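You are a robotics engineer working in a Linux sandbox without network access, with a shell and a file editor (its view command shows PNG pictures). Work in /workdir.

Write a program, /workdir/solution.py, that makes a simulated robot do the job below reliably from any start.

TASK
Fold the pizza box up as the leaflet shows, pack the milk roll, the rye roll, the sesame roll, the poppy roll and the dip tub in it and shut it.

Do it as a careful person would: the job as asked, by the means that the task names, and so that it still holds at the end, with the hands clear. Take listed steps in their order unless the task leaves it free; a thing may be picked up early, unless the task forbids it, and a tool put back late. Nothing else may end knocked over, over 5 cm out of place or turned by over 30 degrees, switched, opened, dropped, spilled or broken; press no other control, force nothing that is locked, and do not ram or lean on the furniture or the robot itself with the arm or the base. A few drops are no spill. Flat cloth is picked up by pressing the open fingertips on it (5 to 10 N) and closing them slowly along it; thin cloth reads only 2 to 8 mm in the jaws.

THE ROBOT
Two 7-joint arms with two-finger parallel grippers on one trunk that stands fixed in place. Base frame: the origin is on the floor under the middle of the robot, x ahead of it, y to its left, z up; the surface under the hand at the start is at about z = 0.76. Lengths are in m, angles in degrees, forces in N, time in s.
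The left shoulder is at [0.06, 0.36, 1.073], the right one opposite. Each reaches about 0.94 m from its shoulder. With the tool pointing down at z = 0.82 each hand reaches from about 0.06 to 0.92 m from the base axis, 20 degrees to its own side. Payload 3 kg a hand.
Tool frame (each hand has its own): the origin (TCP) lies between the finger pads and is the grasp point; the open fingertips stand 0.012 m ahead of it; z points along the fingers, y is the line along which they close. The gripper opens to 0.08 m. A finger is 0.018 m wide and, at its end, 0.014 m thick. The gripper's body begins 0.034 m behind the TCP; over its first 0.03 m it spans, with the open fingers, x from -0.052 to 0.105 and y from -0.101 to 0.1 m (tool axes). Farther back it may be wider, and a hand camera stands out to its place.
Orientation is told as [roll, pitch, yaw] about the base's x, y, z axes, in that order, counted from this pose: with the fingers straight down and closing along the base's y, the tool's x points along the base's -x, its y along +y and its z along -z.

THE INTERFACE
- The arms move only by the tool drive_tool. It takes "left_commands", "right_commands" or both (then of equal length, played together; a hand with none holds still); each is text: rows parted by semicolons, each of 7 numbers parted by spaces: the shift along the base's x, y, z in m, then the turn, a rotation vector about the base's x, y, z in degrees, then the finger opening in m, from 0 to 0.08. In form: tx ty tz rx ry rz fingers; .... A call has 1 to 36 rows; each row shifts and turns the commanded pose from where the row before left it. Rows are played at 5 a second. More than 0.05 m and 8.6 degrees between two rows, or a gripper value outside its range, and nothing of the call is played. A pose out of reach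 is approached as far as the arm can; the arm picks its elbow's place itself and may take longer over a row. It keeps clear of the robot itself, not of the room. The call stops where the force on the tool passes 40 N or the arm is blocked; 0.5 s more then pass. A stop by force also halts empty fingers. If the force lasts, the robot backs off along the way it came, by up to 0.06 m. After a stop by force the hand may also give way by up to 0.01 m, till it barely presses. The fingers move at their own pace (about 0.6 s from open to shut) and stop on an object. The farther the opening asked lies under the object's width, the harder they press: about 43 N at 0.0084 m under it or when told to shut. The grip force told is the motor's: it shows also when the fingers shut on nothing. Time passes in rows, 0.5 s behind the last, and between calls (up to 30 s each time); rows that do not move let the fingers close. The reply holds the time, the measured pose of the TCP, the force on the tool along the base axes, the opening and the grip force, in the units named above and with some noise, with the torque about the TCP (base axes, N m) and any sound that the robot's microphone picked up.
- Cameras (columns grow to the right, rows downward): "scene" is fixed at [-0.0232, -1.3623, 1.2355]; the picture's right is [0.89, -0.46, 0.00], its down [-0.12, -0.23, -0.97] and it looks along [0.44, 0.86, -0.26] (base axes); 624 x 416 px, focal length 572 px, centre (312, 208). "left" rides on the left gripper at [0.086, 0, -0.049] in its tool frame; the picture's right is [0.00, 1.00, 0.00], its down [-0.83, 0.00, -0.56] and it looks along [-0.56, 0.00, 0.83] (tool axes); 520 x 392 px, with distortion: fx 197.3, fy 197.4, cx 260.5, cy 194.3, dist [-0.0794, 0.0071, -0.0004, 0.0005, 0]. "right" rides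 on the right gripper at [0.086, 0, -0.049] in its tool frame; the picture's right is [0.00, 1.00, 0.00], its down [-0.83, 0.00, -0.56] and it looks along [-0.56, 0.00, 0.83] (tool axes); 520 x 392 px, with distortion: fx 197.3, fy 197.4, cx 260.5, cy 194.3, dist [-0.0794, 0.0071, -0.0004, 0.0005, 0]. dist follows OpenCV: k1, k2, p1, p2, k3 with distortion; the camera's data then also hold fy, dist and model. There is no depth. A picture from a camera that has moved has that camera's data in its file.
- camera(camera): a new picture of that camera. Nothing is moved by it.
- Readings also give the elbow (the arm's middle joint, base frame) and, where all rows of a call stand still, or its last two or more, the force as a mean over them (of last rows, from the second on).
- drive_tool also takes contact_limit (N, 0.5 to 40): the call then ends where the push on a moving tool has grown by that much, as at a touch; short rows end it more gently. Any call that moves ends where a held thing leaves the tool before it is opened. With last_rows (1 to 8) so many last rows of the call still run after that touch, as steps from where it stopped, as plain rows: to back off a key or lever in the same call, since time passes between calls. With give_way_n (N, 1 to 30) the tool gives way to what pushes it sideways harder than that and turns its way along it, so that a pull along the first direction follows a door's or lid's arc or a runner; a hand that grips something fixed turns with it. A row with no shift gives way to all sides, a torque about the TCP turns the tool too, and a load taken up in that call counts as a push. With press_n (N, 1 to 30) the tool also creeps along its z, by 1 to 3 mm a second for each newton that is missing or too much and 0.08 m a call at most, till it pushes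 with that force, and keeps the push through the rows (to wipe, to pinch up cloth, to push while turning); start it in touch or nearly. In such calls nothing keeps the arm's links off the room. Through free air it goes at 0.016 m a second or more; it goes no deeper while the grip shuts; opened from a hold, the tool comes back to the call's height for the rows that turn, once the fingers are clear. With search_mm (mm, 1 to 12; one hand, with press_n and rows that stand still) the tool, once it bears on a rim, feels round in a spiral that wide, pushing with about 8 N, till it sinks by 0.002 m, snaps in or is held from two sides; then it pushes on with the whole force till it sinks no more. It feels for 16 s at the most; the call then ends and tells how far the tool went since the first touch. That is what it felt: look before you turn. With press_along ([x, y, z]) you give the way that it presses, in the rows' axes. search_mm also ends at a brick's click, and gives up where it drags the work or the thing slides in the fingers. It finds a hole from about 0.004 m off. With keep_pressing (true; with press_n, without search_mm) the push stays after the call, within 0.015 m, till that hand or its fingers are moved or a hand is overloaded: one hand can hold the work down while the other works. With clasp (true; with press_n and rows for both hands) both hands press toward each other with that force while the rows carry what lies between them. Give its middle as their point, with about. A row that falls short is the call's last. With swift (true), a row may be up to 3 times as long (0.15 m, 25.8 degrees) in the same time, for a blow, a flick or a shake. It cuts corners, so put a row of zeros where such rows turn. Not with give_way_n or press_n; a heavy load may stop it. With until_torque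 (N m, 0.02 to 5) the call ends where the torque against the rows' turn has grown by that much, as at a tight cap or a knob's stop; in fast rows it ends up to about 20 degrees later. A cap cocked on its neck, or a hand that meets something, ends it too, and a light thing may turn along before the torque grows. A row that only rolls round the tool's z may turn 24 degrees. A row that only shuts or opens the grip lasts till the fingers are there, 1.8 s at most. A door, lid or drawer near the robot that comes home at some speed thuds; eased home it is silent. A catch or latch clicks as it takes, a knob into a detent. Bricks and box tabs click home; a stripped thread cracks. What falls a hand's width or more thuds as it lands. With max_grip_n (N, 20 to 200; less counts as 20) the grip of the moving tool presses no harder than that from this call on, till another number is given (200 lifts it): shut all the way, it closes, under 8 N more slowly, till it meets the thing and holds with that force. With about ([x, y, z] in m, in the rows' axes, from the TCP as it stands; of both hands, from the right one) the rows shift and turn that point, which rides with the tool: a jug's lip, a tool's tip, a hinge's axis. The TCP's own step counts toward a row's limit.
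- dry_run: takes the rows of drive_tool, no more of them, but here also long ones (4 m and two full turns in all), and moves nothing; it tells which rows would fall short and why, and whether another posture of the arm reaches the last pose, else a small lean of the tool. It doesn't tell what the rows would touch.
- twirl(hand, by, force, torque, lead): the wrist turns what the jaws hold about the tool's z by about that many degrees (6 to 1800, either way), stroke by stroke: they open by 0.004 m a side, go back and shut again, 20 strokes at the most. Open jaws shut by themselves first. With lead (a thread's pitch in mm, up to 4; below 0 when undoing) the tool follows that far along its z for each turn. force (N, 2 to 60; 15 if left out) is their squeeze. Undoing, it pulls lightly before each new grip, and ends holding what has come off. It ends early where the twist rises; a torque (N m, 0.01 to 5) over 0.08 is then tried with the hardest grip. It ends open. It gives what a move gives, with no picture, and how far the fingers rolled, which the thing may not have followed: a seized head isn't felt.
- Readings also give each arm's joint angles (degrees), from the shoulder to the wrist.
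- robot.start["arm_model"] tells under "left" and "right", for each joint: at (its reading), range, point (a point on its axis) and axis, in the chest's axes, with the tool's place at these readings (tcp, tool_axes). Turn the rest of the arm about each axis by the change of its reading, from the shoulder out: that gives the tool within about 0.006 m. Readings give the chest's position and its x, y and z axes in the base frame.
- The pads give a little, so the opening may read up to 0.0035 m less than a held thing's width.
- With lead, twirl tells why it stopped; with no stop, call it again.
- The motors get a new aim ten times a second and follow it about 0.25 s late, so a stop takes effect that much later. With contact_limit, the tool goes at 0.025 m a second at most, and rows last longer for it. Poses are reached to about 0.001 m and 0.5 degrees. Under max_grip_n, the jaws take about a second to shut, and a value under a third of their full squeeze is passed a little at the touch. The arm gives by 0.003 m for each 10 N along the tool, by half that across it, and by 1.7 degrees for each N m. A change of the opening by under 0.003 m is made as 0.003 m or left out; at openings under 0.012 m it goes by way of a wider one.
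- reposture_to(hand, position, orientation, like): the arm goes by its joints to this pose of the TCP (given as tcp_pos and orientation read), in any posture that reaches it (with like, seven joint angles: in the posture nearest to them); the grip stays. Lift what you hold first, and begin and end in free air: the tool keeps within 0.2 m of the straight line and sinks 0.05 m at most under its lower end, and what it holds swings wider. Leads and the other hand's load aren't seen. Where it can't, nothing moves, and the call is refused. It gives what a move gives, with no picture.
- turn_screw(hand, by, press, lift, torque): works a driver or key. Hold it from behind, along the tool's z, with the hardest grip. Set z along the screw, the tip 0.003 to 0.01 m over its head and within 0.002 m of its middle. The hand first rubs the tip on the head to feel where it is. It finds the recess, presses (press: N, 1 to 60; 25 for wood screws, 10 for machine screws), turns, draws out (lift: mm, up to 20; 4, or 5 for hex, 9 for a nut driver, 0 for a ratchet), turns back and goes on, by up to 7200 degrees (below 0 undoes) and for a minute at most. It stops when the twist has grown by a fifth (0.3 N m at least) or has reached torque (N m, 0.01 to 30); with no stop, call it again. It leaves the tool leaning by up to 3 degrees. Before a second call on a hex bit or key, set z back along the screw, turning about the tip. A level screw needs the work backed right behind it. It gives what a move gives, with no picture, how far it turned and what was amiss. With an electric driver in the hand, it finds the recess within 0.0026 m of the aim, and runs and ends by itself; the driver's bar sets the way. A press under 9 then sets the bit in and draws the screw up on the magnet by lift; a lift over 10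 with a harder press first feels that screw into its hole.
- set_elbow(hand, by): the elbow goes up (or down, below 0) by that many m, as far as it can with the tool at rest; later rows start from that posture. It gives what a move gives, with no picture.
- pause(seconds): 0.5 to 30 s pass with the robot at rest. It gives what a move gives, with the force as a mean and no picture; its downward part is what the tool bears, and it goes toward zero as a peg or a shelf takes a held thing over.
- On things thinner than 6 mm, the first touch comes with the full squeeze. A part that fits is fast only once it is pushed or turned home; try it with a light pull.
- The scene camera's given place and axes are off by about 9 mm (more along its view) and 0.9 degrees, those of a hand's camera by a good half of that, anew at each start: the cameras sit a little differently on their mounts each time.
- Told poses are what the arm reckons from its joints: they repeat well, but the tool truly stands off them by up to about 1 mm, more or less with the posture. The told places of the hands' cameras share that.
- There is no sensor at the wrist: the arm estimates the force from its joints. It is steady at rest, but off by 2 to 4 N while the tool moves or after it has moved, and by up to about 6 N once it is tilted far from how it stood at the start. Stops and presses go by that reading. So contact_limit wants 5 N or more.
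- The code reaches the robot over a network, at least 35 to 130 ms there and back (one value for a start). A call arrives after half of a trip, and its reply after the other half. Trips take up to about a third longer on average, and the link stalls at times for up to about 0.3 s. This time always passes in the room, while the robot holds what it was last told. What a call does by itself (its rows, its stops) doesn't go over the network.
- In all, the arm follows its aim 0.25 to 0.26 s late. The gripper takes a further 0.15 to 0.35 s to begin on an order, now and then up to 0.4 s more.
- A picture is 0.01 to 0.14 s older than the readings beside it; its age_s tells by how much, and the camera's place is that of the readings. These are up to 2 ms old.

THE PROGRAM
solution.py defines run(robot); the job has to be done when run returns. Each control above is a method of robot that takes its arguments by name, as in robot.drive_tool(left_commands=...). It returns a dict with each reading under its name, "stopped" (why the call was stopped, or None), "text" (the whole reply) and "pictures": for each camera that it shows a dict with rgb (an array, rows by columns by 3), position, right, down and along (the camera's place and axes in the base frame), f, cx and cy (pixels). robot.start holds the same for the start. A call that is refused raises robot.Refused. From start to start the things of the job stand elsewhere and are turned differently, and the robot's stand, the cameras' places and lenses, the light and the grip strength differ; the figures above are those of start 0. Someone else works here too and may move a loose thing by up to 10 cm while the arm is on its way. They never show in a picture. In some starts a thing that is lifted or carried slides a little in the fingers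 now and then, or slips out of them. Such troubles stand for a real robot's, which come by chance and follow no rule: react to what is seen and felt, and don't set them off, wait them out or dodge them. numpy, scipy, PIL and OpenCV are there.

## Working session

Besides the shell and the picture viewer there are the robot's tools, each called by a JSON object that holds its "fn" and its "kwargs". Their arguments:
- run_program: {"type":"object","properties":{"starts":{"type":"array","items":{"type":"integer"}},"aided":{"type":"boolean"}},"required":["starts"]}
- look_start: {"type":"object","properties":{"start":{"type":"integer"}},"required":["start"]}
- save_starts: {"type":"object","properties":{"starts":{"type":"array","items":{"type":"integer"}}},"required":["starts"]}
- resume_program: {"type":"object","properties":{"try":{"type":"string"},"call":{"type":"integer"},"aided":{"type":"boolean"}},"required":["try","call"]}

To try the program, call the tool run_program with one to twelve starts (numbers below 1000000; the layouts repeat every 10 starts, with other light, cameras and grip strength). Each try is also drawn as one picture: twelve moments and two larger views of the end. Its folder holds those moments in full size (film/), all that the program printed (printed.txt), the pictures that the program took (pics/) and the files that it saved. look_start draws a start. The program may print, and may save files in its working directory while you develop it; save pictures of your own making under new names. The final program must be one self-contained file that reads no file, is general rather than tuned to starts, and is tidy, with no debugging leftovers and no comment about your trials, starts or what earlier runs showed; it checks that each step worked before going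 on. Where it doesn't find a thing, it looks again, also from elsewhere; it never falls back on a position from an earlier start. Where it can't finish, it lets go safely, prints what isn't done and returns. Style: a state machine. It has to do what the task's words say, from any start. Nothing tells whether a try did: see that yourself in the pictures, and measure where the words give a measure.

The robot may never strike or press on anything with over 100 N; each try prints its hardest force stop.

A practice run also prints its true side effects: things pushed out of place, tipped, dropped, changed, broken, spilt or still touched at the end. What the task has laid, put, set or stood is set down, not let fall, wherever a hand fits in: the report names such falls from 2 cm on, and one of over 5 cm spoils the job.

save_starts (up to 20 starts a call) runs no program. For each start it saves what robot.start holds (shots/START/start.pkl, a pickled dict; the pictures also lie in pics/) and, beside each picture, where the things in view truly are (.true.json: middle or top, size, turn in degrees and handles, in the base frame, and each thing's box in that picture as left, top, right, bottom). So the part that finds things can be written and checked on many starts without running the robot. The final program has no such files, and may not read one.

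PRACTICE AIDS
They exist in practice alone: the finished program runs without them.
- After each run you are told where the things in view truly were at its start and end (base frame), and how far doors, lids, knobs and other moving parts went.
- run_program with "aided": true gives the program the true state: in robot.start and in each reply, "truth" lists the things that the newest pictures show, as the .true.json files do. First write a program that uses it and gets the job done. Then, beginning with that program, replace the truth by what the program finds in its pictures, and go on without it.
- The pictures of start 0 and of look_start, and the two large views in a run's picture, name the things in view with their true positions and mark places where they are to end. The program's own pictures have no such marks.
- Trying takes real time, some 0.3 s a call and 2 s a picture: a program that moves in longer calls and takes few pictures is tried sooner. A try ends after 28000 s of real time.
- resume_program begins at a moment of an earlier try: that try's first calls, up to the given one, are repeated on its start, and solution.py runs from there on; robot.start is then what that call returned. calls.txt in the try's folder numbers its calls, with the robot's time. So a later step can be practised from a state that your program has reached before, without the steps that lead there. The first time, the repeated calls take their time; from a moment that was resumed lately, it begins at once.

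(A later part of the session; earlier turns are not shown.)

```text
truly, at the end (base frame, m): pizza box wall top middle [0.519, -0.046, 0.815], turned to 87.1 degrees (shut 90.0, open 0.0); pizza box lid middle [0.516, -0.147, 0.814], turned to 92.9 degrees (shut 90.0, open 0.0); pizza box lid flap middle [0.519, -0.054, 0.791], turned to 86.9 degrees (shut 90.0, open 0.0); pizza box inner wall middle [0.519, -0.05, 0.789], turned to 92.1 degrees (shut 90.0, open 0.0); pizza box front wall middle [0.519, -0.043, 0.788], turned to 89.5 degrees (shut 90.0, open 0.0); pizza box right lid wing middle [0.429, -0.141, 0.793], turned to 91.8 degrees (shut 90.0, open 0.0); pizza box right side middle [0.424, -0.137, 0.788], turned to 89.8 degrees (shut 90.0, open 0.0); pizza box left side middle [0.607, -0.143, 0.788], turned to 90.3 degrees (shut 90.0, open 0.0); pizza box back wall middle [0.513, -0.237, 0.788], turned to 87.7 degrees (shut 90.0, open 0.0); bread board middle [0.525, 0.078, 0.764], turned -80.0 degrees; pizza box leaflet middle [0.829, 0.158, 0.893], turned -79.0 degrees
truly, parts that move: pizza box right side turns from 90 (shut) to 0 (open) degrees: 0 at the start, 0 to 155.3 on the way, 89.8 at the end; pizza box front wall turns from 90 (shut) to 0 (open) degrees: -0 at the start, -0.4 to 90.5 on the way, 89.5 at the end; pizza box wall top turns from 90 (shut) to 0 (open) degrees: -0 at the start, -0 to 97.9 on the way, 87.1 at the end; pizza box right front ear turns from 90 (shut) to 0 (open) degrees: -0 at the start, -52.4 to 161.6 on the way, 89.6 at the end; pizza box left side turns from 90 (shut) to 0 (open) degrees: 0 at the start, -0.1 to 156.5 on the way, 90.3 at the end; pizza box back wall turns from 90 (shut) to 0 (open) degrees: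 -0 at the start, -0.1 to 90.5 on the way, 87.7 at the end; pizza box inner wall turns from 90 (shut) to 0 (open) degrees: -0 at the start, -0 to 107.5 on the way, 92.1 at the end; pizza box left front ear turns from 90 (shut) to 0 (open) degrees: -0 at the start, -63.7 to 161.9 on the way, 89.6 at the end

start 3047: the program ran to its end; ended at 899 s after 456 calls; force stops 0; side effects: none; picture: runs/124_start3047/film.png
truly, at the start (base frame, m): pizza box middle [0.586, -0.151, 0.761], turned -171.0 degrees; milk roll middle [0.487, 0.222, 0.782], turned -90.0 degrees; pizza box inside top [0.587, -0.153, 0.763], turned -171.0 degrees; rye roll middle [0.487, 0.138, 0.781], turned -65.0 degrees; sesame roll middle [0.573, 0.222, 0.781], turned -40.0 degrees; poppy roll middle [0.573, 0.138, 0.781], turned -15.0 degrees; dip tub middle [0.667, 0.129, 0.773], turned -85.0 degrees; pizza box back wall middle [0.606, -0.273, 0.761], turned to -0.0 degrees (shut 90.0, open 0.0); pizza box left back ear middle [0.723, -0.253, 0.761], turned to 0.0 degrees (shut 90.0, open 0.0); pizza box left side middle [0.703, -0.132, 0.761], turned to 0.0 degrees (shut 90.0, open 0.0); pizza box lid middle [0.626, -0.389, 0.761], turned to 0.0 degrees (shut 90.0, open 0.0); pizza box left lid wing middle [0.733, -0.375, 0.761], turned to 0.0 degrees (shut 90.0, open 0.0); pizza box right back ear middle [0.49, -0.291, 0.761], turned to 0.0 degrees (shut 90.0, open 0.0); bread board middle [0.53, 0.18, 0.764], turned -90.0 degrees; pizza box right side middle [0.47, -0.17, 0.761], turned to 0.0 degrees (shut 90.0, open 0.0); pizza box front wall middle [0.566, -0.029, 0.761], turned to -0.0 degrees (shut 90.0, open 0.0)
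truly, at the end (base frame, m): pizza box wall top middle [0.513, -0.008, 0.815], turned to 86.4 degrees (shut 90.0, open 0.0); pizza box lid middle [0.513, -0.109, 0.814], turned to 92.9 degrees (shut 90.0, open 0.0); pizza box lid flap middle [0.513, -0.017, 0.791], turned to 86.9 degrees (shut 90.0, open 0.0); pizza box inner wall middle [0.513, -0.012, 0.789], turned to 92.8 degrees (shut 90.0, open 0.0); pizza box front wall middle [0.513, -0.005, 0.788], turned to 89.5 degrees (shut 90.0, open 0.0); pizza box right lid wing middle [0.427, -0.106, 0.793], turned to 92.3 degrees (shut 90.0, open 0.0); pizza box right side middle [0.422, -0.102, 0.788], turned to 89.9 degrees (shut 90.0, open 0.0); pizza box left side middle [0.605, -0.102, 0.788], turned to 90.1 degrees (shut 90.0, open 0.0); pizza box back wall middle [0.513, -0.199, 0.788], turned to 87.6 degrees (shut 90.0, open 0.0); bread board middle [0.53, 0.18, 0.764], turned -90.0 degrees
truly, parts that move: pizza box back wall turns from 90 (shut) to 0 (open) degrees: -0 at the start, -0.1 to 90.5 on the way, 87.6 at the end; pizza box left back ear turns from 90 (shut) to 0 (open) degrees: 0 at the start, -55.5 to 163 on the way, 89.5 at the end; pizza box left side turns from 90 (shut) to 0 (open) degrees: 0 at the start, -0.1 to 156.5 on the way, 90.1 at the end; pizza box lid turns from 90 (shut) to 0 (open) degrees: 0 at the start, -2 to 92.9 on the way, 92.9 at the end; pizza box left lid wing turns from 90 (shut) to 0 (open) degrees: 0 at the start, 0 to 172 on the way, 91.5 at the end; pizza box right back ear turns from 90 (shut) to 0 (open) degrees: 0 at the start, -59.4 to 162.2 on the way, 89.5 at the end; pizza box right side turns from 90 (shut) to 0 (open) degrees: 0 at the start, 0 to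 155.2 on the way, 89.9 at the end; pizza box front wall turns from 90 (shut) to 0 (open) degrees: -0 at the start, -0.4 to 90.4 on the way, 89.5 at the end

start 3017: the program ran to its end; ended at 847 s after 455 calls; force stops 0; side effects: none; picture: runs/124_start3017/film.png
truly, at the start (base frame, m): pizza box middle [0.586, -0.151, 0.761], turned -171.0 degrees; milk roll middle [0.487, 0.222, 0.782], turned -90.0 degrees; pizza box inside top [0.587, -0.153, 0.763], turned -171.0 degrees; rye roll middle [0.487, 0.138, 0.781], turned -65.0 degrees; sesame roll middle [0.573, 0.222, 0.781], turned -40.0 degrees; poppy roll middle [0.573, 0.138, 0.781], turned -15.0 degrees; dip tub middle [0.667, 0.129, 0.773], turned -85.0 degrees; pizza box leaflet middle [0.819, 0.258, 0.893], turned -80.0 degrees; pizza box back wall middle [0.606, -0.273, 0.761], turned to -0.0 degrees (shut 90.0, open 0.0); bread board middle [0.53, 0.18, 0.764], turned -90.0 degrees; pizza box right back ear middle [0.49, -0.291, 0.761], turned to 0.0 degrees (shut 90.0, open 0.0); pizza box left back ear middle [0.723, -0.253, 0.761], turned to 0.0 degrees (shut 90.0, open 0.0); pizza box right side middle [0.47, -0.17, 0.761], turned to 0.0 degrees (shut 90.0, open 0.0); pizza box lid middle [0.626, -0.389, 0.761], turned to 0.0 degrees (shut 90.0, open 0.0); pizza box left side middle [0.703, -0.132, 0.761], turned to 0.0 degrees (shut 90.0, open 0.0); pizza box right lid wing middle [0.52, -0.41, 0.761], turned to 0.0 degrees (shut 90.0, open 0.0)
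truly, at the end (base frame, m): pizza box wall top middle [0.518, -0.009, 0.815], turned to 87.7 degrees (shut 90.0, open 0.0); pizza box lid middle [0.518, -0.11, 0.814], turned to 92.8 degrees (shut 90.0, open 0.0); pizza box lid flap middle [0.518, -0.017, 0.791], turned to 86.9 degrees (shut 90.0, open 0.0); pizza box inner wall middle [0.518, -0.013, 0.789], turned to 91.5 degrees (shut 90.0, open 0.0); pizza box front wall middle [0.518, -0.006, 0.788], turned to 89.5 degrees (shut 90.0, open 0.0); pizza box right lid wing middle [0.431, -0.106, 0.793], turned to 91.9 degrees (shut 90.0, open 0.0); pizza box left lid wing middle [0.604, -0.107, 0.793], turned to 91.7 degrees (shut 90.0, open 0.0); pizza box right side middle [0.426, -0.102, 0.788], turned to 89.7 degrees (shut 90.0, open 0.0); pizza box left side middle [0.609, -0.103, 0.788], turned to 89.8 degrees (shut 90.0, open 0.0); pizza box back wall middle [0.517, -0.2, 0.788], turned to 87.6 degrees (shut 90.0, open 0.0); bread board middle [0.53, 0.18, 0.764], turned -90.0 degrees; pizza box leaflet middle [0.819, 0.258, 0.893], turned -80.0 degrees
truly, parts that move: pizza box back wall turns from 90 (shut) to 0 (open) degrees: -0 at the start, -0.1 to 90.5 on the way, 87.6 at the end; pizza box right back ear turns from 90 (shut) to 0 (open) degrees: 0 at the start, -59.8 to 162.1 on the way, 89.5 at the end; pizza box left back ear turns from 90 (shut) to 0 (open) degrees: 0 at the start, -55.1 to 162.2 on the way, 89.5 at the end; pizza box right side turns from 90 (shut) to 0 (open) degrees: 0 at the start, 0 to 155.3 on the way, 89.7 at the end; pizza box lid turns from 90 (shut) to 0 (open) degrees: 0 at the start, -1.9 to 92.8 on the way, 92.8 at the end; pizza box left side turns from 90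 (shut) to 0 (open) degrees: 0 at the start, -0.1 to 156.4 on the way, 89.8 at the end; pizza box right lid wing turns from 90 (shut) to 0 (open) degrees: 0 at the start, -0.2 to 172 on the way, 91.9 at the end; pizza box left lid wing turns from 90 (shut) to 0 (open) degrees: 0 at the start, 0 to 172 on the way, 91.7 at the end

start 3091: the program ran to its end; ended at 847 s after 451 calls; force stops 0; side effects: none; picture: runs/124_start3091/film.png
truly, at the start (base frame, m): pizza box middle [0.627, -0.154, 0.761], turned 165.0 degrees; milk roll middle [0.487, 0.222, 0.782], turned -90.0 degrees; pizza box inside top [0.626, -0.155, 0.763], turned 165.0 degrees; rye roll middle [0.487, 0.138, 0.781], turned -65.0 degrees; sesame roll middle [0.573, 0.222, 0.781], turned -40.0 degrees; poppy roll middle [0.573, 0.138, 0.781], turned -15.0 degrees; dip tub middle [0.671, 0.109, 0.773], turned -81.0 degrees; bread board middle [0.53, 0.18, 0.764], turned -90.0 degrees; pizza box back wall middle [0.596, -0.273, 0.761], turned to -0.0 degrees (shut 90.0, open 0.0); pizza box right front ear middle [0.543, -0.005, 0.761], turned to -0.0 degrees (shut 90.0, open 0.0); pizza box left back ear middle [0.71, -0.302, 0.761], turned to 0.0 degrees (shut 90.0, open 0.0); pizza box left side middle [0.741, -0.183, 0.761], turned to 0.0 degrees (shut 90.0, open 0.0); pizza box leaflet middle [0.83, 0.26, 0.893], turned -75.0 degrees; pizza box lid middle [0.566, -0.387, 0.761], turned to 0.0 degrees (shut 90.0, open 0.0); pizza box left lid wing middle [0.67, -0.418, 0.761], turned to 0.0 degrees (shut 90.0, open 0.0); pizza box inner wall middle [0.673, 0.023, 0.761], turned to -0.0 degrees (shut 90.0, open 0.0)
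truly, at the end (base frame, m): pizza box wall top middle [0.518, -0.013, 0.815], turned to 88.0 degrees (shut 90.0, open 0.0); pizza box lid middle [0.518, -0.113, 0.813], turned to 93.0 degrees (shut 90.0, open 0.0); pizza box lid flap middle [0.518, -0.021, 0.79], turned to 86.7 degrees (shut 90.0, open 0.0); pizza box inner wall middle [0.518, -0.016, 0.789], turned to 91.2 degrees (shut 90.0, open 0.0); pizza box front wall middle [0.519, -0.009, 0.788], turned to 89.5 degrees (shut 90.0, open 0.0); pizza box right lid wing middle [0.431, -0.109, 0.792], turned to 92.4 degrees (shut 90.0, open 0.0); pizza box right side middle [0.426, -0.105, 0.788], turned to 89.8 degrees (shut 90.0, open 0.0); pizza box left side middle [0.609, -0.107, 0.788], turned to 90.0 degrees (shut 90.0, open 0.0); pizza box back wall middle [0.517, -0.204, 0.788], turned to 87.7 degrees (shut 90.0, open 0.0); bread board middle [0.53, 0.18, 0.764], turned -90.0 degrees
truly, parts that move: pizza box back wall turns from 90 (shut) to 0 (open) degrees: -0 at the start, -0.1 to 90.5 on the way, 87.7 at the end; pizza box right front ear turns from 90 (shut) to 0 (open) degrees: -0 at the start, -52.8 to 162.2 on the way, 89.6 at the end; pizza box left back ear turns from 90 (shut) to 0 (open) degrees: 0 at the start, -55.2 to 162.7 on the way, 89.5 at the end; pizza box left side turns from 90 (shut) to 0 (open) degrees: 0 at the start, -0.1 to 156.6 on the way, 90 at the end; pizza box lid turns from 90 (shut) to 0 (open) degrees: 0 at the start, -1.9 to 93 on the way, 93 at the end; pizza box left lid wing turns from 90 (shut) to 0 (open) degrees: 0 at the start, 0 to 172 on the way, 91.7 at the end; pizza box inner wall turns from 90 (shut) to 0 (open) degrees: -0 at the start, -0 to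 110.5 on the way, 91.2 at the end; pizza box right back ear turns from 90 (shut) to 0 (open) degrees: 0 at the start, -60.4 to 161.8 on the way, 89.5 at the end

start 3069: the program ran to its end; ended at 877 s after 458 calls; force stops 0; side effects: none; picture: runs/124_start3069/film.png
truly, at the start (base frame, m): pizza box middle [0.676, -0.15, 0.761], turned -165.0 degrees; milk roll middle [0.584, 0.204, 0.782], turned -92.0 degrees; pizza box inside top [0.676, -0.152, 0.763], turned -165.0 degrees; rye roll middle [0.581, 0.12, 0.781], turned -67.0 degrees; sesame roll middle [0.67, 0.201, 0.781], turned -42.0 degrees; poppy roll middle [0.667, 0.117, 0.781], turned -17.0 degrees; dip tub middle [0.766, 0.132, 0.773], turned -91.0 degrees; pizza box right side middle [0.562, -0.182, 0.761], turned to 0.0 degrees (shut 90.0, open 0.0); bread board middle [0.626, 0.161, 0.764], turned -92.0 degrees; pizza box right back ear middle [0.595, -0.3, 0.761], turned to 0.0 degrees (shut 90.0, open 0.0); pizza box right front ear middle [0.529, -0.063, 0.761], turned to -0.0 degrees (shut 90.0, open 0.0); pizza box back wall middle [0.709, -0.269, 0.761], turned to -0.0 degrees (shut 90.0, open 0.0); pizza box front wall middle [0.643, -0.031, 0.761], turned to -0.0 degrees (shut 90.0, open 0.0); pizza box wall top middle [0.635, -0.002, 0.761], turned to -0.0 degrees (shut 90.0, open 0.0); pizza box inner wall middle [0.627, 0.026, 0.761], turned to -0.0 degrees (shut 90.0, open 0.0); pizza box right lid wing middle [0.637, -0.415, 0.761], turned to 0.0 degrees (shut 90.0, open 0.0)
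truly, at the end (base frame, m): pizza box wall top middle [0.616, -0.009, 0.815], turned to 87.5 degrees (shut 90.0, open 0.0); pizza box lid middle [0.615, -0.11, 0.814], turned to 92.6 degrees (shut 90.0, open 0.0); pizza box lid flap middle [0.616, -0.017, 0.792], turned to 87.1 degrees (shut 90.0, open 0.0); pizza box inner wall middle [0.616, -0.013, 0.789], turned to 91.7 degrees (shut 90.0, open 0.0); pizza box front wall middle [0.616, -0.006, 0.788], turned to 89.5 degrees (shut 90.0, open 0.0); pizza box right lid wing middle [0.529, -0.106, 0.793], turned to 91.5 degrees (shut 90.0, open 0.0); pizza box right side middle [0.524, -0.102, 0.788], turned to 89.7 degrees (shut 90.0, open 0.0); pizza box left lid wing middle [0.702, -0.107, 0.793], turned to 91.2 degrees (shut 90.0, open 0.0); pizza box left side middle [0.707, -0.103, 0.788], turned to 90.1 degrees (shut 90.0, open 0.0); pizza box back wall middle [0.615, -0.2, 0.788], turned to 87.6 degrees (shut 90.0, open 0.0); bread board middle [0.626, 0.161, 0.764], turned -92.0 degrees
truly, parts that move: pizza box right side turns from 90 (shut) to 0 (open) degrees: 0 at the start, 0 to 155.2 on the way, 89.7 at the end; pizza box right back ear turns from 90 (shut) to 0 (open) degrees: 0 at the start, -59.6 to 161.8 on the way, 89.5 at the end; pizza box right front ear turns from 90 (shut) to 0 (open) degrees: -0 at the start, -52.5 to 162.2 on the way, 89.6 at the end; pizza box back wall turns from 90 (shut) to 0 (open) degrees: -0 at the start, -2.2 to 90.5 on the way, 87.6 at the end; pizza box front wall turns from 90 (shut) to 0 (open) degrees: -0 at the start, -0.4 to 90.5 on the way, 89.5 at the end; pizza box wall top turns from 90 (shut) to 0 (open) degrees: -0 at the start, -0 to 97.1 on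 the way, 87.5 at the end; pizza box inner wall turns from 90 (shut) to 0 (open) degrees: -0 at the start, -0 to 114 on the way, 91.7 at the end; pizza box right lid wing turns from 90 (shut) to 0 (open) degrees: 0 at the start, 0 to 172 on the way, 91.5 at the end
   moved poppy roll [-15.  79.] 0.008 hand z 0.12

start 3075: the program ran to its end; ended at 907 s after 471 calls; force stops 1, the hardest at 40 N; side effects: none; picture: runs/124_start3075/film.png
truly, at the start (base frame, m): pizza box middle [0.717, -0.247, 0.761], turned -176.0 degrees; milk roll middle [0.582, 0.175, 0.782], turned -87.0 degrees; pizza box inside top [0.717, -0.248, 0.763], turned -176.0 degrees; rye roll middle [0.587, 0.092, 0.781], turned -62.0 degrees; sesame roll middle [0.668, 0.18, 0.781], turned -37.0 degrees; poppy roll middle [0.672, 0.096, 0.781], turned -12.0 degrees; dip tub middle [0.775, 0.09, 0.773], turned -90.0 degrees; pizza box right side middle [0.599, -0.256, 0.761], turned to 0.0 degrees (shut 90.0, open 0.0); pizza box right front ear middle [0.59, -0.133, 0.761], turned to -0.0 degrees (shut 90.0, open 0.0); bread board middle [0.627, 0.136, 0.764], turned -87.0 degrees; pizza box front wall middle [0.707, -0.124, 0.761], turned to -0.0 degrees (shut 90.0, open 0.0); pizza box right back ear middle [0.608, -0.378, 0.761], turned to 0.0 degrees (shut 90.0, open 0.0); pizza box wall top middle [0.705, -0.094, 0.761], turned to -0.0 degrees (shut 90.0, open 0.0); pizza box inner wall middle [0.703, -0.065, 0.761], turned to -0.0 degrees (shut 90.0, open 0.0); pizza box back wall middle [0.726, -0.37, 0.761], turned to -0.0 degrees (shut 90.0, open 0.0); pizza box leaflet middle [0.93, 0.21, 0.893], turned -75.0 degrees
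truly, at the end (base frame, m): pizza box wall top middle [0.623, 0.006, 0.815], turned to 86.6 degrees (shut 90.0, open 0.0); pizza box lid middle [0.62, -0.094, 0.813], turned to 93.1 degrees (shut 90.0, open 0.0); pizza box lid flap middle [0.622, -0.002, 0.79], turned to 86.7 degrees (shut 90.0, open 0.0); pizza box inner wall middle [0.623, 0.002, 0.789], turned to 92.6 degrees (shut 90.0, open 0.0); pizza box front wall middle [0.623, 0.01, 0.788], turned to 89.5 degrees (shut 90.0, open 0.0); pizza box right lid wing middle [0.534, -0.089, 0.792], turned to 91.5 degrees (shut 90.0, open 0.0); pizza box right side middle [0.529, -0.085, 0.788], turned to 89.8 degrees (shut 90.0, open 0.0); pizza box left side middle [0.712, -0.089, 0.788], turned to 90.3 degrees (shut 90.0, open 0.0); pizza box back wall middle [0.618, -0.185, 0.788], turned to 87.7 degrees (shut 90.0, open 0.0); bread board middle [0.627, 0.136, 0.764], turned -87.0 degrees; pizza box leaflet middle [0.93, 0.21, 0.893], turned -75.0 degrees
truly, parts that move: pizza box right side turns from 90 (shut) to 0 (open) degrees: 0 at the start, 0 to 155.4 on the way, 89.8 at the end; pizza box right front ear turns from 90 (shut) to 0 (open) degrees: -0 at the start, -52.5 to 161.9 on the way, 89.6 at the end; pizza box front wall turns from 90 (shut) to 0 (open) degrees: -0 at the start, -0.3 to 90.5 on the way, 89.5 at the end; pizza box right back ear turns from 90 (shut) to 0 (open) degrees: 0 at the start, -60.1 to 163.1 on the way, 89.5 at the end; pizza box wall top turns from 90 (shut) to 0 (open) degrees: -0 at the start, -0 to 97 on the way, 86.6 at the end; pizza box inner wall turns from 90 (shut) to 0 (open) degrees: -0 at the start, -0 to 110.6 on the way, 92.6 at the end; pizza box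 back wall turns from 90 (shut) to 0 (open) degrees: -0 at the start, -0.1 to 90.5 on the way, 87.7 at the end; pizza box left side turns from 90 (shut) to 0 (open) degrees: 0 at the start, -0.1 to 156.2 on the way, 90.3 at the end
   ! 433 tuck_flap stopped in row 2 (right hand): the force on the tool passed its limit at 40 N (the reading
tuck_flap: stopped in row 2 (right hand): the force on the tool passed its limit at 40 N (the readings are from after the stop)
```

```bash
cd /workdir && ls && wc -l fin/*.py
```

```text
cat.py
dev
fin
mk.py
mk.sh
pics
runs
shots
show.sh
solution.py
start0
tmp
  119 fin/a_geom.py
  114 fin/b_box.py
  363 fin/c_see.py
  149 fin/d_arms.py
  468 fin/e_job.py
  197 fin/f_lid.py
  106 fin/g_pack.py
   82 fin/h_shut.py
 1598 total
```

```bash
cd /workdir && cat fin/a_geom.py fin/b_box.py fin/d_arms.py
```

```text
"""Folds the pizza box, packs four rolls and the dip tub in it and shuts it."""
import re
from collections import Counter
from contextlib import suppress

import cv2
import numpy as np
from scipy.optimize import least_squares, linear_sum_assignment
from scipy.spatial.transform import Rotation

LEFT, RIGHT = 'left', 'right'
HANDS = (LEFT, RIGHT)
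TABLE_Z = 0.76
SHOULDERS = {LEFT: (0.06, 0.36), RIGHT: (0.06, -0.36)}
TIP = 0.012
TOOL_DOWN = np.diag([-1.0, 1.0, -1.0])


class Failed(Exception):
    """A step cannot be finished."""


# ---------------------------------------------------------------- geometry

def vec(*a):
    return np.array(a, float)


def sin(degrees):
    return np.sin(np.radians(degrees))


def cos(degrees):
    return np.cos(np.radians(degrees))


def unit(a):
    return a / np.maximum(np.linalg.norm(a, axis=-1, keepdims=True), 1e-12)


def turn(axis, degrees):
    return Rotation.from_rotvec(np.radians(degrees) * unit(vec(*axis))).as_matrix()


def wrap(degrees, near=0.0):
    return (degrees - near + 180) % 360 - 180 + near


class Pose:
    """A hand: its TCP, its lean from upright, its yaw (not wrapped) and its opening."""

    def __init__(self, p, lean, yaw, width):
        self.p, self.lean, self.yaw, self.width = vec(*p), lean, yaw, width
        self.axes = lean @ turn((0, 0, 1), yaw) @ TOOL_DOWN

    @staticmethod
    def from_axes(p, axes, near, width):
        back = -axes[:, 2]
        hinge = np.cross((0, 0, 1), back)
        lean = turn(hinge, np.degrees(np.arctan2(np.linalg.norm(hinge), back[2])))
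        flat = lean.T @ axes @ TOOL_DOWN
        return Pose(p, lean, wrap(np.degrees(np.arctan2(flat[1, 0], flat[0, 0])), near), width)

    def moved(self, shift):
        return Pose(self.p + shift, self.lean, self.yaw, self.width)

    def raised(self, dz):
        return self.moved(vec(0, 0, dz))

    def opened(self, width):
        return Pose(self.p, self.lean, self.yaw, width)

    def carried(self, start, goal):
        """This pose, if it rides along with a frame from `start` to `goal`."""
        swing = goal.axes @ start.axes.T
        return Pose(goal.world(start.local(self.p)), swing @ self.lean @ swing.T, self.yaw + goal.angle - start.angle, self.width)

    def rows_to(self, other, step, swing):
        lean = np.degrees(Rotation.from_matrix(other.lean @ self.lean.T).magnitude())
        rows = max(np.linalg.norm(other.p - self.p) / step, (abs(other.yaw - self.yaw) + lean) / swing)
        return max(1, int(np.ceil(rows - 1e-6)))

    def toward(self, other, share):
        swing = Rotation.from_matrix(other.lean @ self.lean.T).as_rotvec()
        return Pose(self.p + share * (other.p - self.p), Rotation.from_rotvec(share * swing).as_matrix() @ self.lean,
                    self.yaw + share * (other.yaw - self.yaw), other.width)


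class Frame:
    """A frame on the table. In the box's frame +y is the front and +x the side far from the robot at first."""

    def __init__(self, x, y, angle):
        self.x, self.y, self.angle = x, y, angle
        self.origin, self.axes = vec(x, y, TABLE_Z), turn((0, 0, 1), angle)

    def world(self, points):
        return self.origin + np.asarray(points, float) @ self.axes.T

    def local(self, points):
        return (np.asarray(points, float) - self.origin) @ self.axes

    def way(self, *direction):
        return self.axes @ vec(*direction)

    def toward(self, other, share):
        return Frame(*((1 - share) * vec(self.x, self.y, self.angle) + share * vec(other.x, other.y, other.angle)))

    def turned(self, angle, about):
        pivot = self.world(about)
        return Frame(*(pivot + turn((0, 0, 1), angle) @ (self.origin - pivot))[:2], self.angle + angle)

    def pose(self, at, yaw, lean_x=0.0, lean_y=0.0, width=0.0, on=(0, 0, 0)):
        """The point `on` (tool axes, from between the fingertips) lies at `at`; the wrist leans toward +x and +y."""
        lean = self.axes @ turn((1, 0, 0), -lean_y) @ turn((0, 1, 0), lean_x) @ self.axes.T
        pose = Pose(self.world(at), lean, self.angle + yaw, width)
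        return pose.moved(-pose.axes @ (vec(*on) + vec(0, 0, TIP)))


BASE = Frame(0.0, 0.0, 0.0)


# ---------------------------------------------------------------- the box

CARD = 0.003
HALF_X, HALF_Y, WALL = 0.0915, 0.0965, 0.053
NEAR, FAR = -1, 1
FRONT, BACK = 1, -1
SIDES = [('side', side) for side in (NEAR, FAR)]
WINGS = [('wing', side) for side in (NEAR, FAR)]
EARS = [('ear', side, end) for side in (FAR, NEAR) for end in (FRONT, BACK)]


def both_ways(*half):
    return list(half) + [(u, -v) for u, v in half[::-1]]


def cut_blank():
    """Panel: parent, hinge point and direction away from the hinge (in the parent), outline (away from, along the hinge)."""
    cut = {'base': (None, None, None, both_ways((-HALF_Y, HALF_X), (HALF_Y, HALF_X))),
           'front wall': ('base', (HALF_Y, 0), (1, 0), both_ways((0, HALF_X), (WALL, HALF_X))),
           'wall top': ('front wall', (WALL, 0), (1, 0), both_ways((0, 0.089), (0.007, 0.089))),
           'inner wall': ('wall top', (0.007, 0), (1, 0), both_ways((0, 0.089), (0.051, 0.0868))),
           'back wall': ('base', (-HALF_Y, 0), (-1, 0), both_ways((0, HALF_X), (WALL, HALF_X))),
           'lid': ('back wall', (WALL, 0), (1, 0), both_ways((0, 0.088), (0.184, 0.088))),
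           'flap': ('lid', (0.184, 0), (1, 0), both_ways((0, 0.0832), (0.0455, 0.071)))}
    ear = ((0, 0.002), (0.0593, 0.002), (0.0593, 0.0415), (0.042, 0.0515), (0, 0.0515))
    wing = ((0, 0.0052), (0.015, 0.0115), (0.03, 0.0275), (0.039, 0.0432), (0.045, 0.058), (0.045, 0.158), (0, 0.178))
    for side in (NEAR, FAR):
        cut['side', side] = ('base', (0, side * HALF_X), (0, side), both_ways((0, 0.093), (WALL, 0.093)))
        cut['wing', side] = ('lid', (0, -side * 0.088), (0, -side), [(u, side * v) for u, v in wing])
        for end in (FRONT, BACK):
            way = -side * end
            cut['ear', side, end] = (('side', side), (0, way * 0.093), (0, way), [(u, -way * v) for u, v in ear])
    return cut


CUT = cut_blank()


class Panel:
    """A panel in the box's frame: u leads away from its hinge, v along it, n is its inner face's normal."""

    def __init__(self, origin, u, v, n, outline):
        self.origin, self.u, self.v, self.n, self.outline = origin, u, v, n, np.array(outline, float)

    def at(self, u, v=0.0, n=0.0):
        return self.origin + np.multiply.outer(u, self.u) + np.multiply.outer(v, self.v) + n * self.n

    def covers(self, points):
        u, v = (points - self.origin) @ self.u, (points - self.origin) @ self.v
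        corners = self.outline
        edges = np.roll(corners, -1, 0) - corners
        sides = edges[:, 0] * (v[:, None] - corners[:, 1]) - edges[:, 1] * (u[:, None] - corners[:, 0])
        return (sides >= 0).all(1) | (sides <= 0).all(1)

    def crosses(self, eye, points):
        """Whether the rays from the eye through the points meet the panel."""
        rays = points - eye
        reach = (self.origin - eye) @ self.n / (rays @ self.n + 1e-12)
        return (reach > 0) & self.covers(eye + reach[:, None] * rays)


def fold(angles):
    """All panels, with the creases at these angles."""
    panels = {'base': Panel(vec(0, 0, CARD / 2), vec(0, 1, 0), vec(1, 0, 0), vec(0, 0, 1), CUT['base'][3])}
    for name, (parent, hinge, away, outline) in CUT.items():
        if parent:
            p, c, s = panels[parent], cos(angles.get(name, 0.0)), sin(angles.get(name, 0.0))
            u, v = away[0] * p.u + away[1] * p.v, away[0] * p.v - away[1] * p.u
            panels[name] = Panel(p.at(*hinge), c * u + s * p.n, v, c * p.n - s * u, outline)
    return panels


def edge_samples(outline, spacing=0.007):
    """Rows of u, v and the outward direction, all round an outline."""
    corners, rows = np.array(outline, float), []
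    for a, b in zip(corners, np.roll(corners, -1, 0)):
        count = max(1, round(np.linalg.norm(b - a) / spacing))
        out = unit(vec(b[1] - a[1], a[0] - b[0]))
        out *= np.sign(out @ (a - corners.mean(0)))
        rows += [(*(a + (b - a) * (i + 0.5) / count), *out) for i in range(count)]
    return np.array(rows)


EDGES = {name: edge_samples(cut[3]) for name, cut in CUT.items()}
EDGE_OWNERS = np.concatenate([[i] * len(rows) for i, rows in enumerate(EDGES.values())])


def edge_points(panels):
    return np.vstack([panels[name].at(rows[:, 0], rows[:, 1]) for name, rows in EDGES.items()])


def finger_points(width=0.0, fingers=(-1, 1)):
    """Points on the fingers' surface, in tool axes from between the fingertips."""
    ring = ((-1, 0), (0, 0), (1, 0), (-1, 0.5), (1, 0.5), (-1, 1), (-0.5, 1), (0, 1), (0.5, 1), (1, 1))
    return np.array([(a * np.interp(d, (0, 0.046), (0.009, 0.0105)),
                      finger * (width / 2 + b * np.interp(d, (0, 0.036), (0.014, 0.0264))), -d)
                     for d in np.linspace(0, 0.046, 47) for finger in fingers for a, b in ring])


def against(frame, panel, at, yaw, lean_x=0.0, lean_y=0.0, gap=0.0, width=0.0, fingers=(-1, 1), way=None):
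    """Fingertips at `at`, moved along `way` (else outward) till the fingers just touch the panel's outer face."""
    way = -panel.n if way is None else vec(*way)
    points = at + finger_points(width, fingers) @ BASE.pose(at, yaw, lean_x, lean_y).axes.T
    depth = ((points - panel.origin) @ panel.n + CARD / 2) / -(way @ panel.n)
    over = panel.covers(points + depth[:, None] * way)
    return frame.pose(at + ((depth[over] if over.any() else depth).max() + gap) * way, yaw, lean_x, lean_y, width)


def pinch(frame, at, back, camera, width=0.0, out=0.0):
    """The TCP lies at `at`, or `out` from there; the wrist and the camera lie in these two directions."""
    axes = frame.axes @ np.column_stack([camera, np.cross(camera, back), -back])
    return Pose.from_axes(frame.world(at + out * back), axes, 0, width)


# ---------------------------------------------------------------- moving

class Stopped(Failed):
    """A move was cut short."""


class OutOfReach(Stopped):
    """A hand came as near to its aim as the arm allows."""


class Arms:
    """Both arms, driven through absolute poses. `aim` follows the robot's commanded poses."""

    def __init__(self, robot):
        self.robot, self.reply, self.clicks = robot, robot.start, 0
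        self.aim = {hand: BASE.pose((0, 0, 0), 0, width=0.08) for hand in HANDS}
        self.holds, self.grips = set(), set()
        self.sync(*HANDS)

    def read(self, hand, name):
        return np.array(self.reply[f'{hand}_{name}'])

    def measured(self, hand):
        axes = Rotation.from_euler('xyz', self.read(hand, 'orientation'), degrees=True).as_matrix() @ TOOL_DOWN
        return Pose.from_axes(self.read(hand, 'tcp_pos'), axes, self.aim[hand].yaw, self.aim[hand].width)

    def sync(self, *hands):
        self.aim.update({hand: self.measured(hand) for hand in hands})

    def move(self, waypoints, step=0.04, swing=8.0):
        """Plays straight legs through the waypoints, each a dict of poses by hand."""
        hands = [hand for hand in HANDS if any(hand in waypoint for waypoint in waypoints)]
        path, here = [], self.aim
        for waypoint in waypoints:
            there = {**here, **waypoint}
            rows = max(here[hand].rows_to(there[hand], step, swing) for hand in hands)
            path += [{hand: here[hand].toward(there[hand], (i + 1) / rows) for hand in hands} for i in range(rows)]
            here = there
        for first in range(0, len(path), 36):
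            played = self.play(hands, path[first:first + 36])
            if self.reply['stopped']:
                return self.move(path[min(first + played, len(path) - 1):], step, swing)

    def play(self, hands, path):
        """One call. It may end early where a pinched thing leaves the fingers; any other stop raises."""
        commands = {}
        for hand in hands:
            poses = [self.aim[hand]] + [row[hand] for row in path]
            rows = [(*(b.p - a.p), *Rotation.from_matrix(b.axes @ a.axes.T).as_rotvec(degrees=True), b.width)
                    for a, b in zip(poses, poses[1:])]
            commands[hand + '_commands'] = '; '.join(' '.join(f'{value:.5f}' for value in row) for row in rows)
        self.reply = self.robot.drive_tool(**commands)
        self.clicks += 'click' in self.reply['text']
        stop = self.reply['stopped'] or ('out of reach' if 'out of reach' in self.reply['text'] else '')
        row = re.search(r'row (\d+)', stop)
        played = min(int(row[1]), len(path)) if row else len(path)
        self.aim.update(path[played - 1])
        if 'left the tool' in stop:
            self.sync(*hands)
        elif stop:
            self.sync(*(HANDS if 'passed its limit' in stop else hands))
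            raise Stopped(stop.split(';')[0]) if self.reply['stopped'] else OutOfReach(stop)
        return played

    def go(self, hand, *poses, **pace):
        self.move([{hand: pose} for pose in poses], **pace)

    def wait(self, hand, width):
        """Stands still while the fingers go to this opening."""
        self.go(hand, *[self.aim[hand].opened(width)] * 4)

    def squeeze(self, hand):
        """The force between the fingers at rest, as a mean: single readings are noisy."""
        self.robot.pause(seconds=0.5)
        return np.mean([self.robot.pause(seconds=0.5)[hand + '_finger_force'] for _ in range(4)])

    def above(self, hand, height):
        return self.aim[hand].raised(max(0.0, TABLE_Z + height - self.aim[hand].p[2]))

    def over(self, hand, pose, height=0.12):
        """Rises to a height, crosses over, lets the lagging arm catch up and comes straight down to the pose."""
        self.release(hand)
        top = pose.raised(max(0.0, TABLE_Z + height - pose.p[2]))
        self.go(hand, self.above(hand, height), top, top, top, pose)

    def repose(self, hand, pose, like=None):
        """Goes by the joints, to the posture nearest to `like` or else to the plain one with the elbow up."""
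        if like is None:
            side, (x, y) = 1 if hand == LEFT else -1, pose.p[:2] - SHOULDERS[hand]
            bearing = -side * np.degrees(np.arctan2(y, x))
            like = (bearing - 15, 20, 15, 130, 0, 40, bearing + side * pose.yaw)
        orientation = Rotation.from_matrix(pose.axes @ TOOL_DOWN).as_euler('xyz', degrees=True)
        self.reply = self.robot.reposture_to(hand=hand, position=pose.p.tolist(), orientation=orientation.tolist(),
                                             like=[float(angle) for angle in like])
        self.aim[hand] = pose.opened(self.aim[hand].width)
        self.sync(hand)
        if self.reply['stopped']:
            raise Stopped(self.reply['stopped'].split(';')[0])

    def press(self, hand, force, way=(0, 0, -1), limit=0.012):
        """Creeps on till the hand pushes with about this force; the push stays."""
        for _ in range(8):
            missing = force + self.read(hand, 'contact_force') @ way
            if missing < 2 or limit <= 0:
                break
            depth = min(missing / 3500, 0.005)
            self.go(hand, self.aim[hand].moved(depth * np.asarray(way)), step=0.003)
            limit -= depth

    def hold(self, hand, pose):
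        """Pins the card to the table with the open fingertips."""
        self.over(hand, pose.opened(0.08).raised(0.012))
        self.holds.add(hand)
        self.go(hand, pose.opened(0.08).raised(-0.003), step=0.002)
        self.press(hand, 24)

    def release(self, hand):
        if hand in self.holds:
            self.holds.remove(hand)
            self.go(hand, self.aim[hand].raised(0.028), step=0.01)

    def pinch(self, hand, pose=None):
        """Shuts the fingers on card, here or on the way to a pose."""
        self.go(hand, *[(pose or self.aim[hand]).opened(0.0)] * 4)
        self.grips.add(hand)
        self.check_grip(hand)

    def check_grip(self, hand):
        if not 0.0015 < self.read(hand, 'gripper_width') < 0.008:
            raise Failed(f'the {hand} hand does not hold the card')

    def let_go(self, hand, width, back):
        """Opens the fingers and draws them back along themselves."""
        self.grips.discard(hand)
        pose = self.aim[hand].opened(width)
        self.go(hand, pose, pose, pose, pose.moved(-back * pose.axes[:, 2]))

    def withdraw(self, keep=()):
        """Frees the hands from whatever they were at, a pinning hand last. The hands in `keep` do not open."""
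        for hand in sorted(HANDS, key=self.holds.__contains__):
            self.holds.discard(hand)
            if self.aim[hand].p[2] < TABLE_Z + 0.19:
                width = self.aim[hand].width
                with suppress(OutOfReach):
                    self.let_go(hand, width if hand in keep else max(width, 0.068), 0.07)
                with suppress(OutOfReach):
                    self.go(hand, self.above(hand, 0.13))
```

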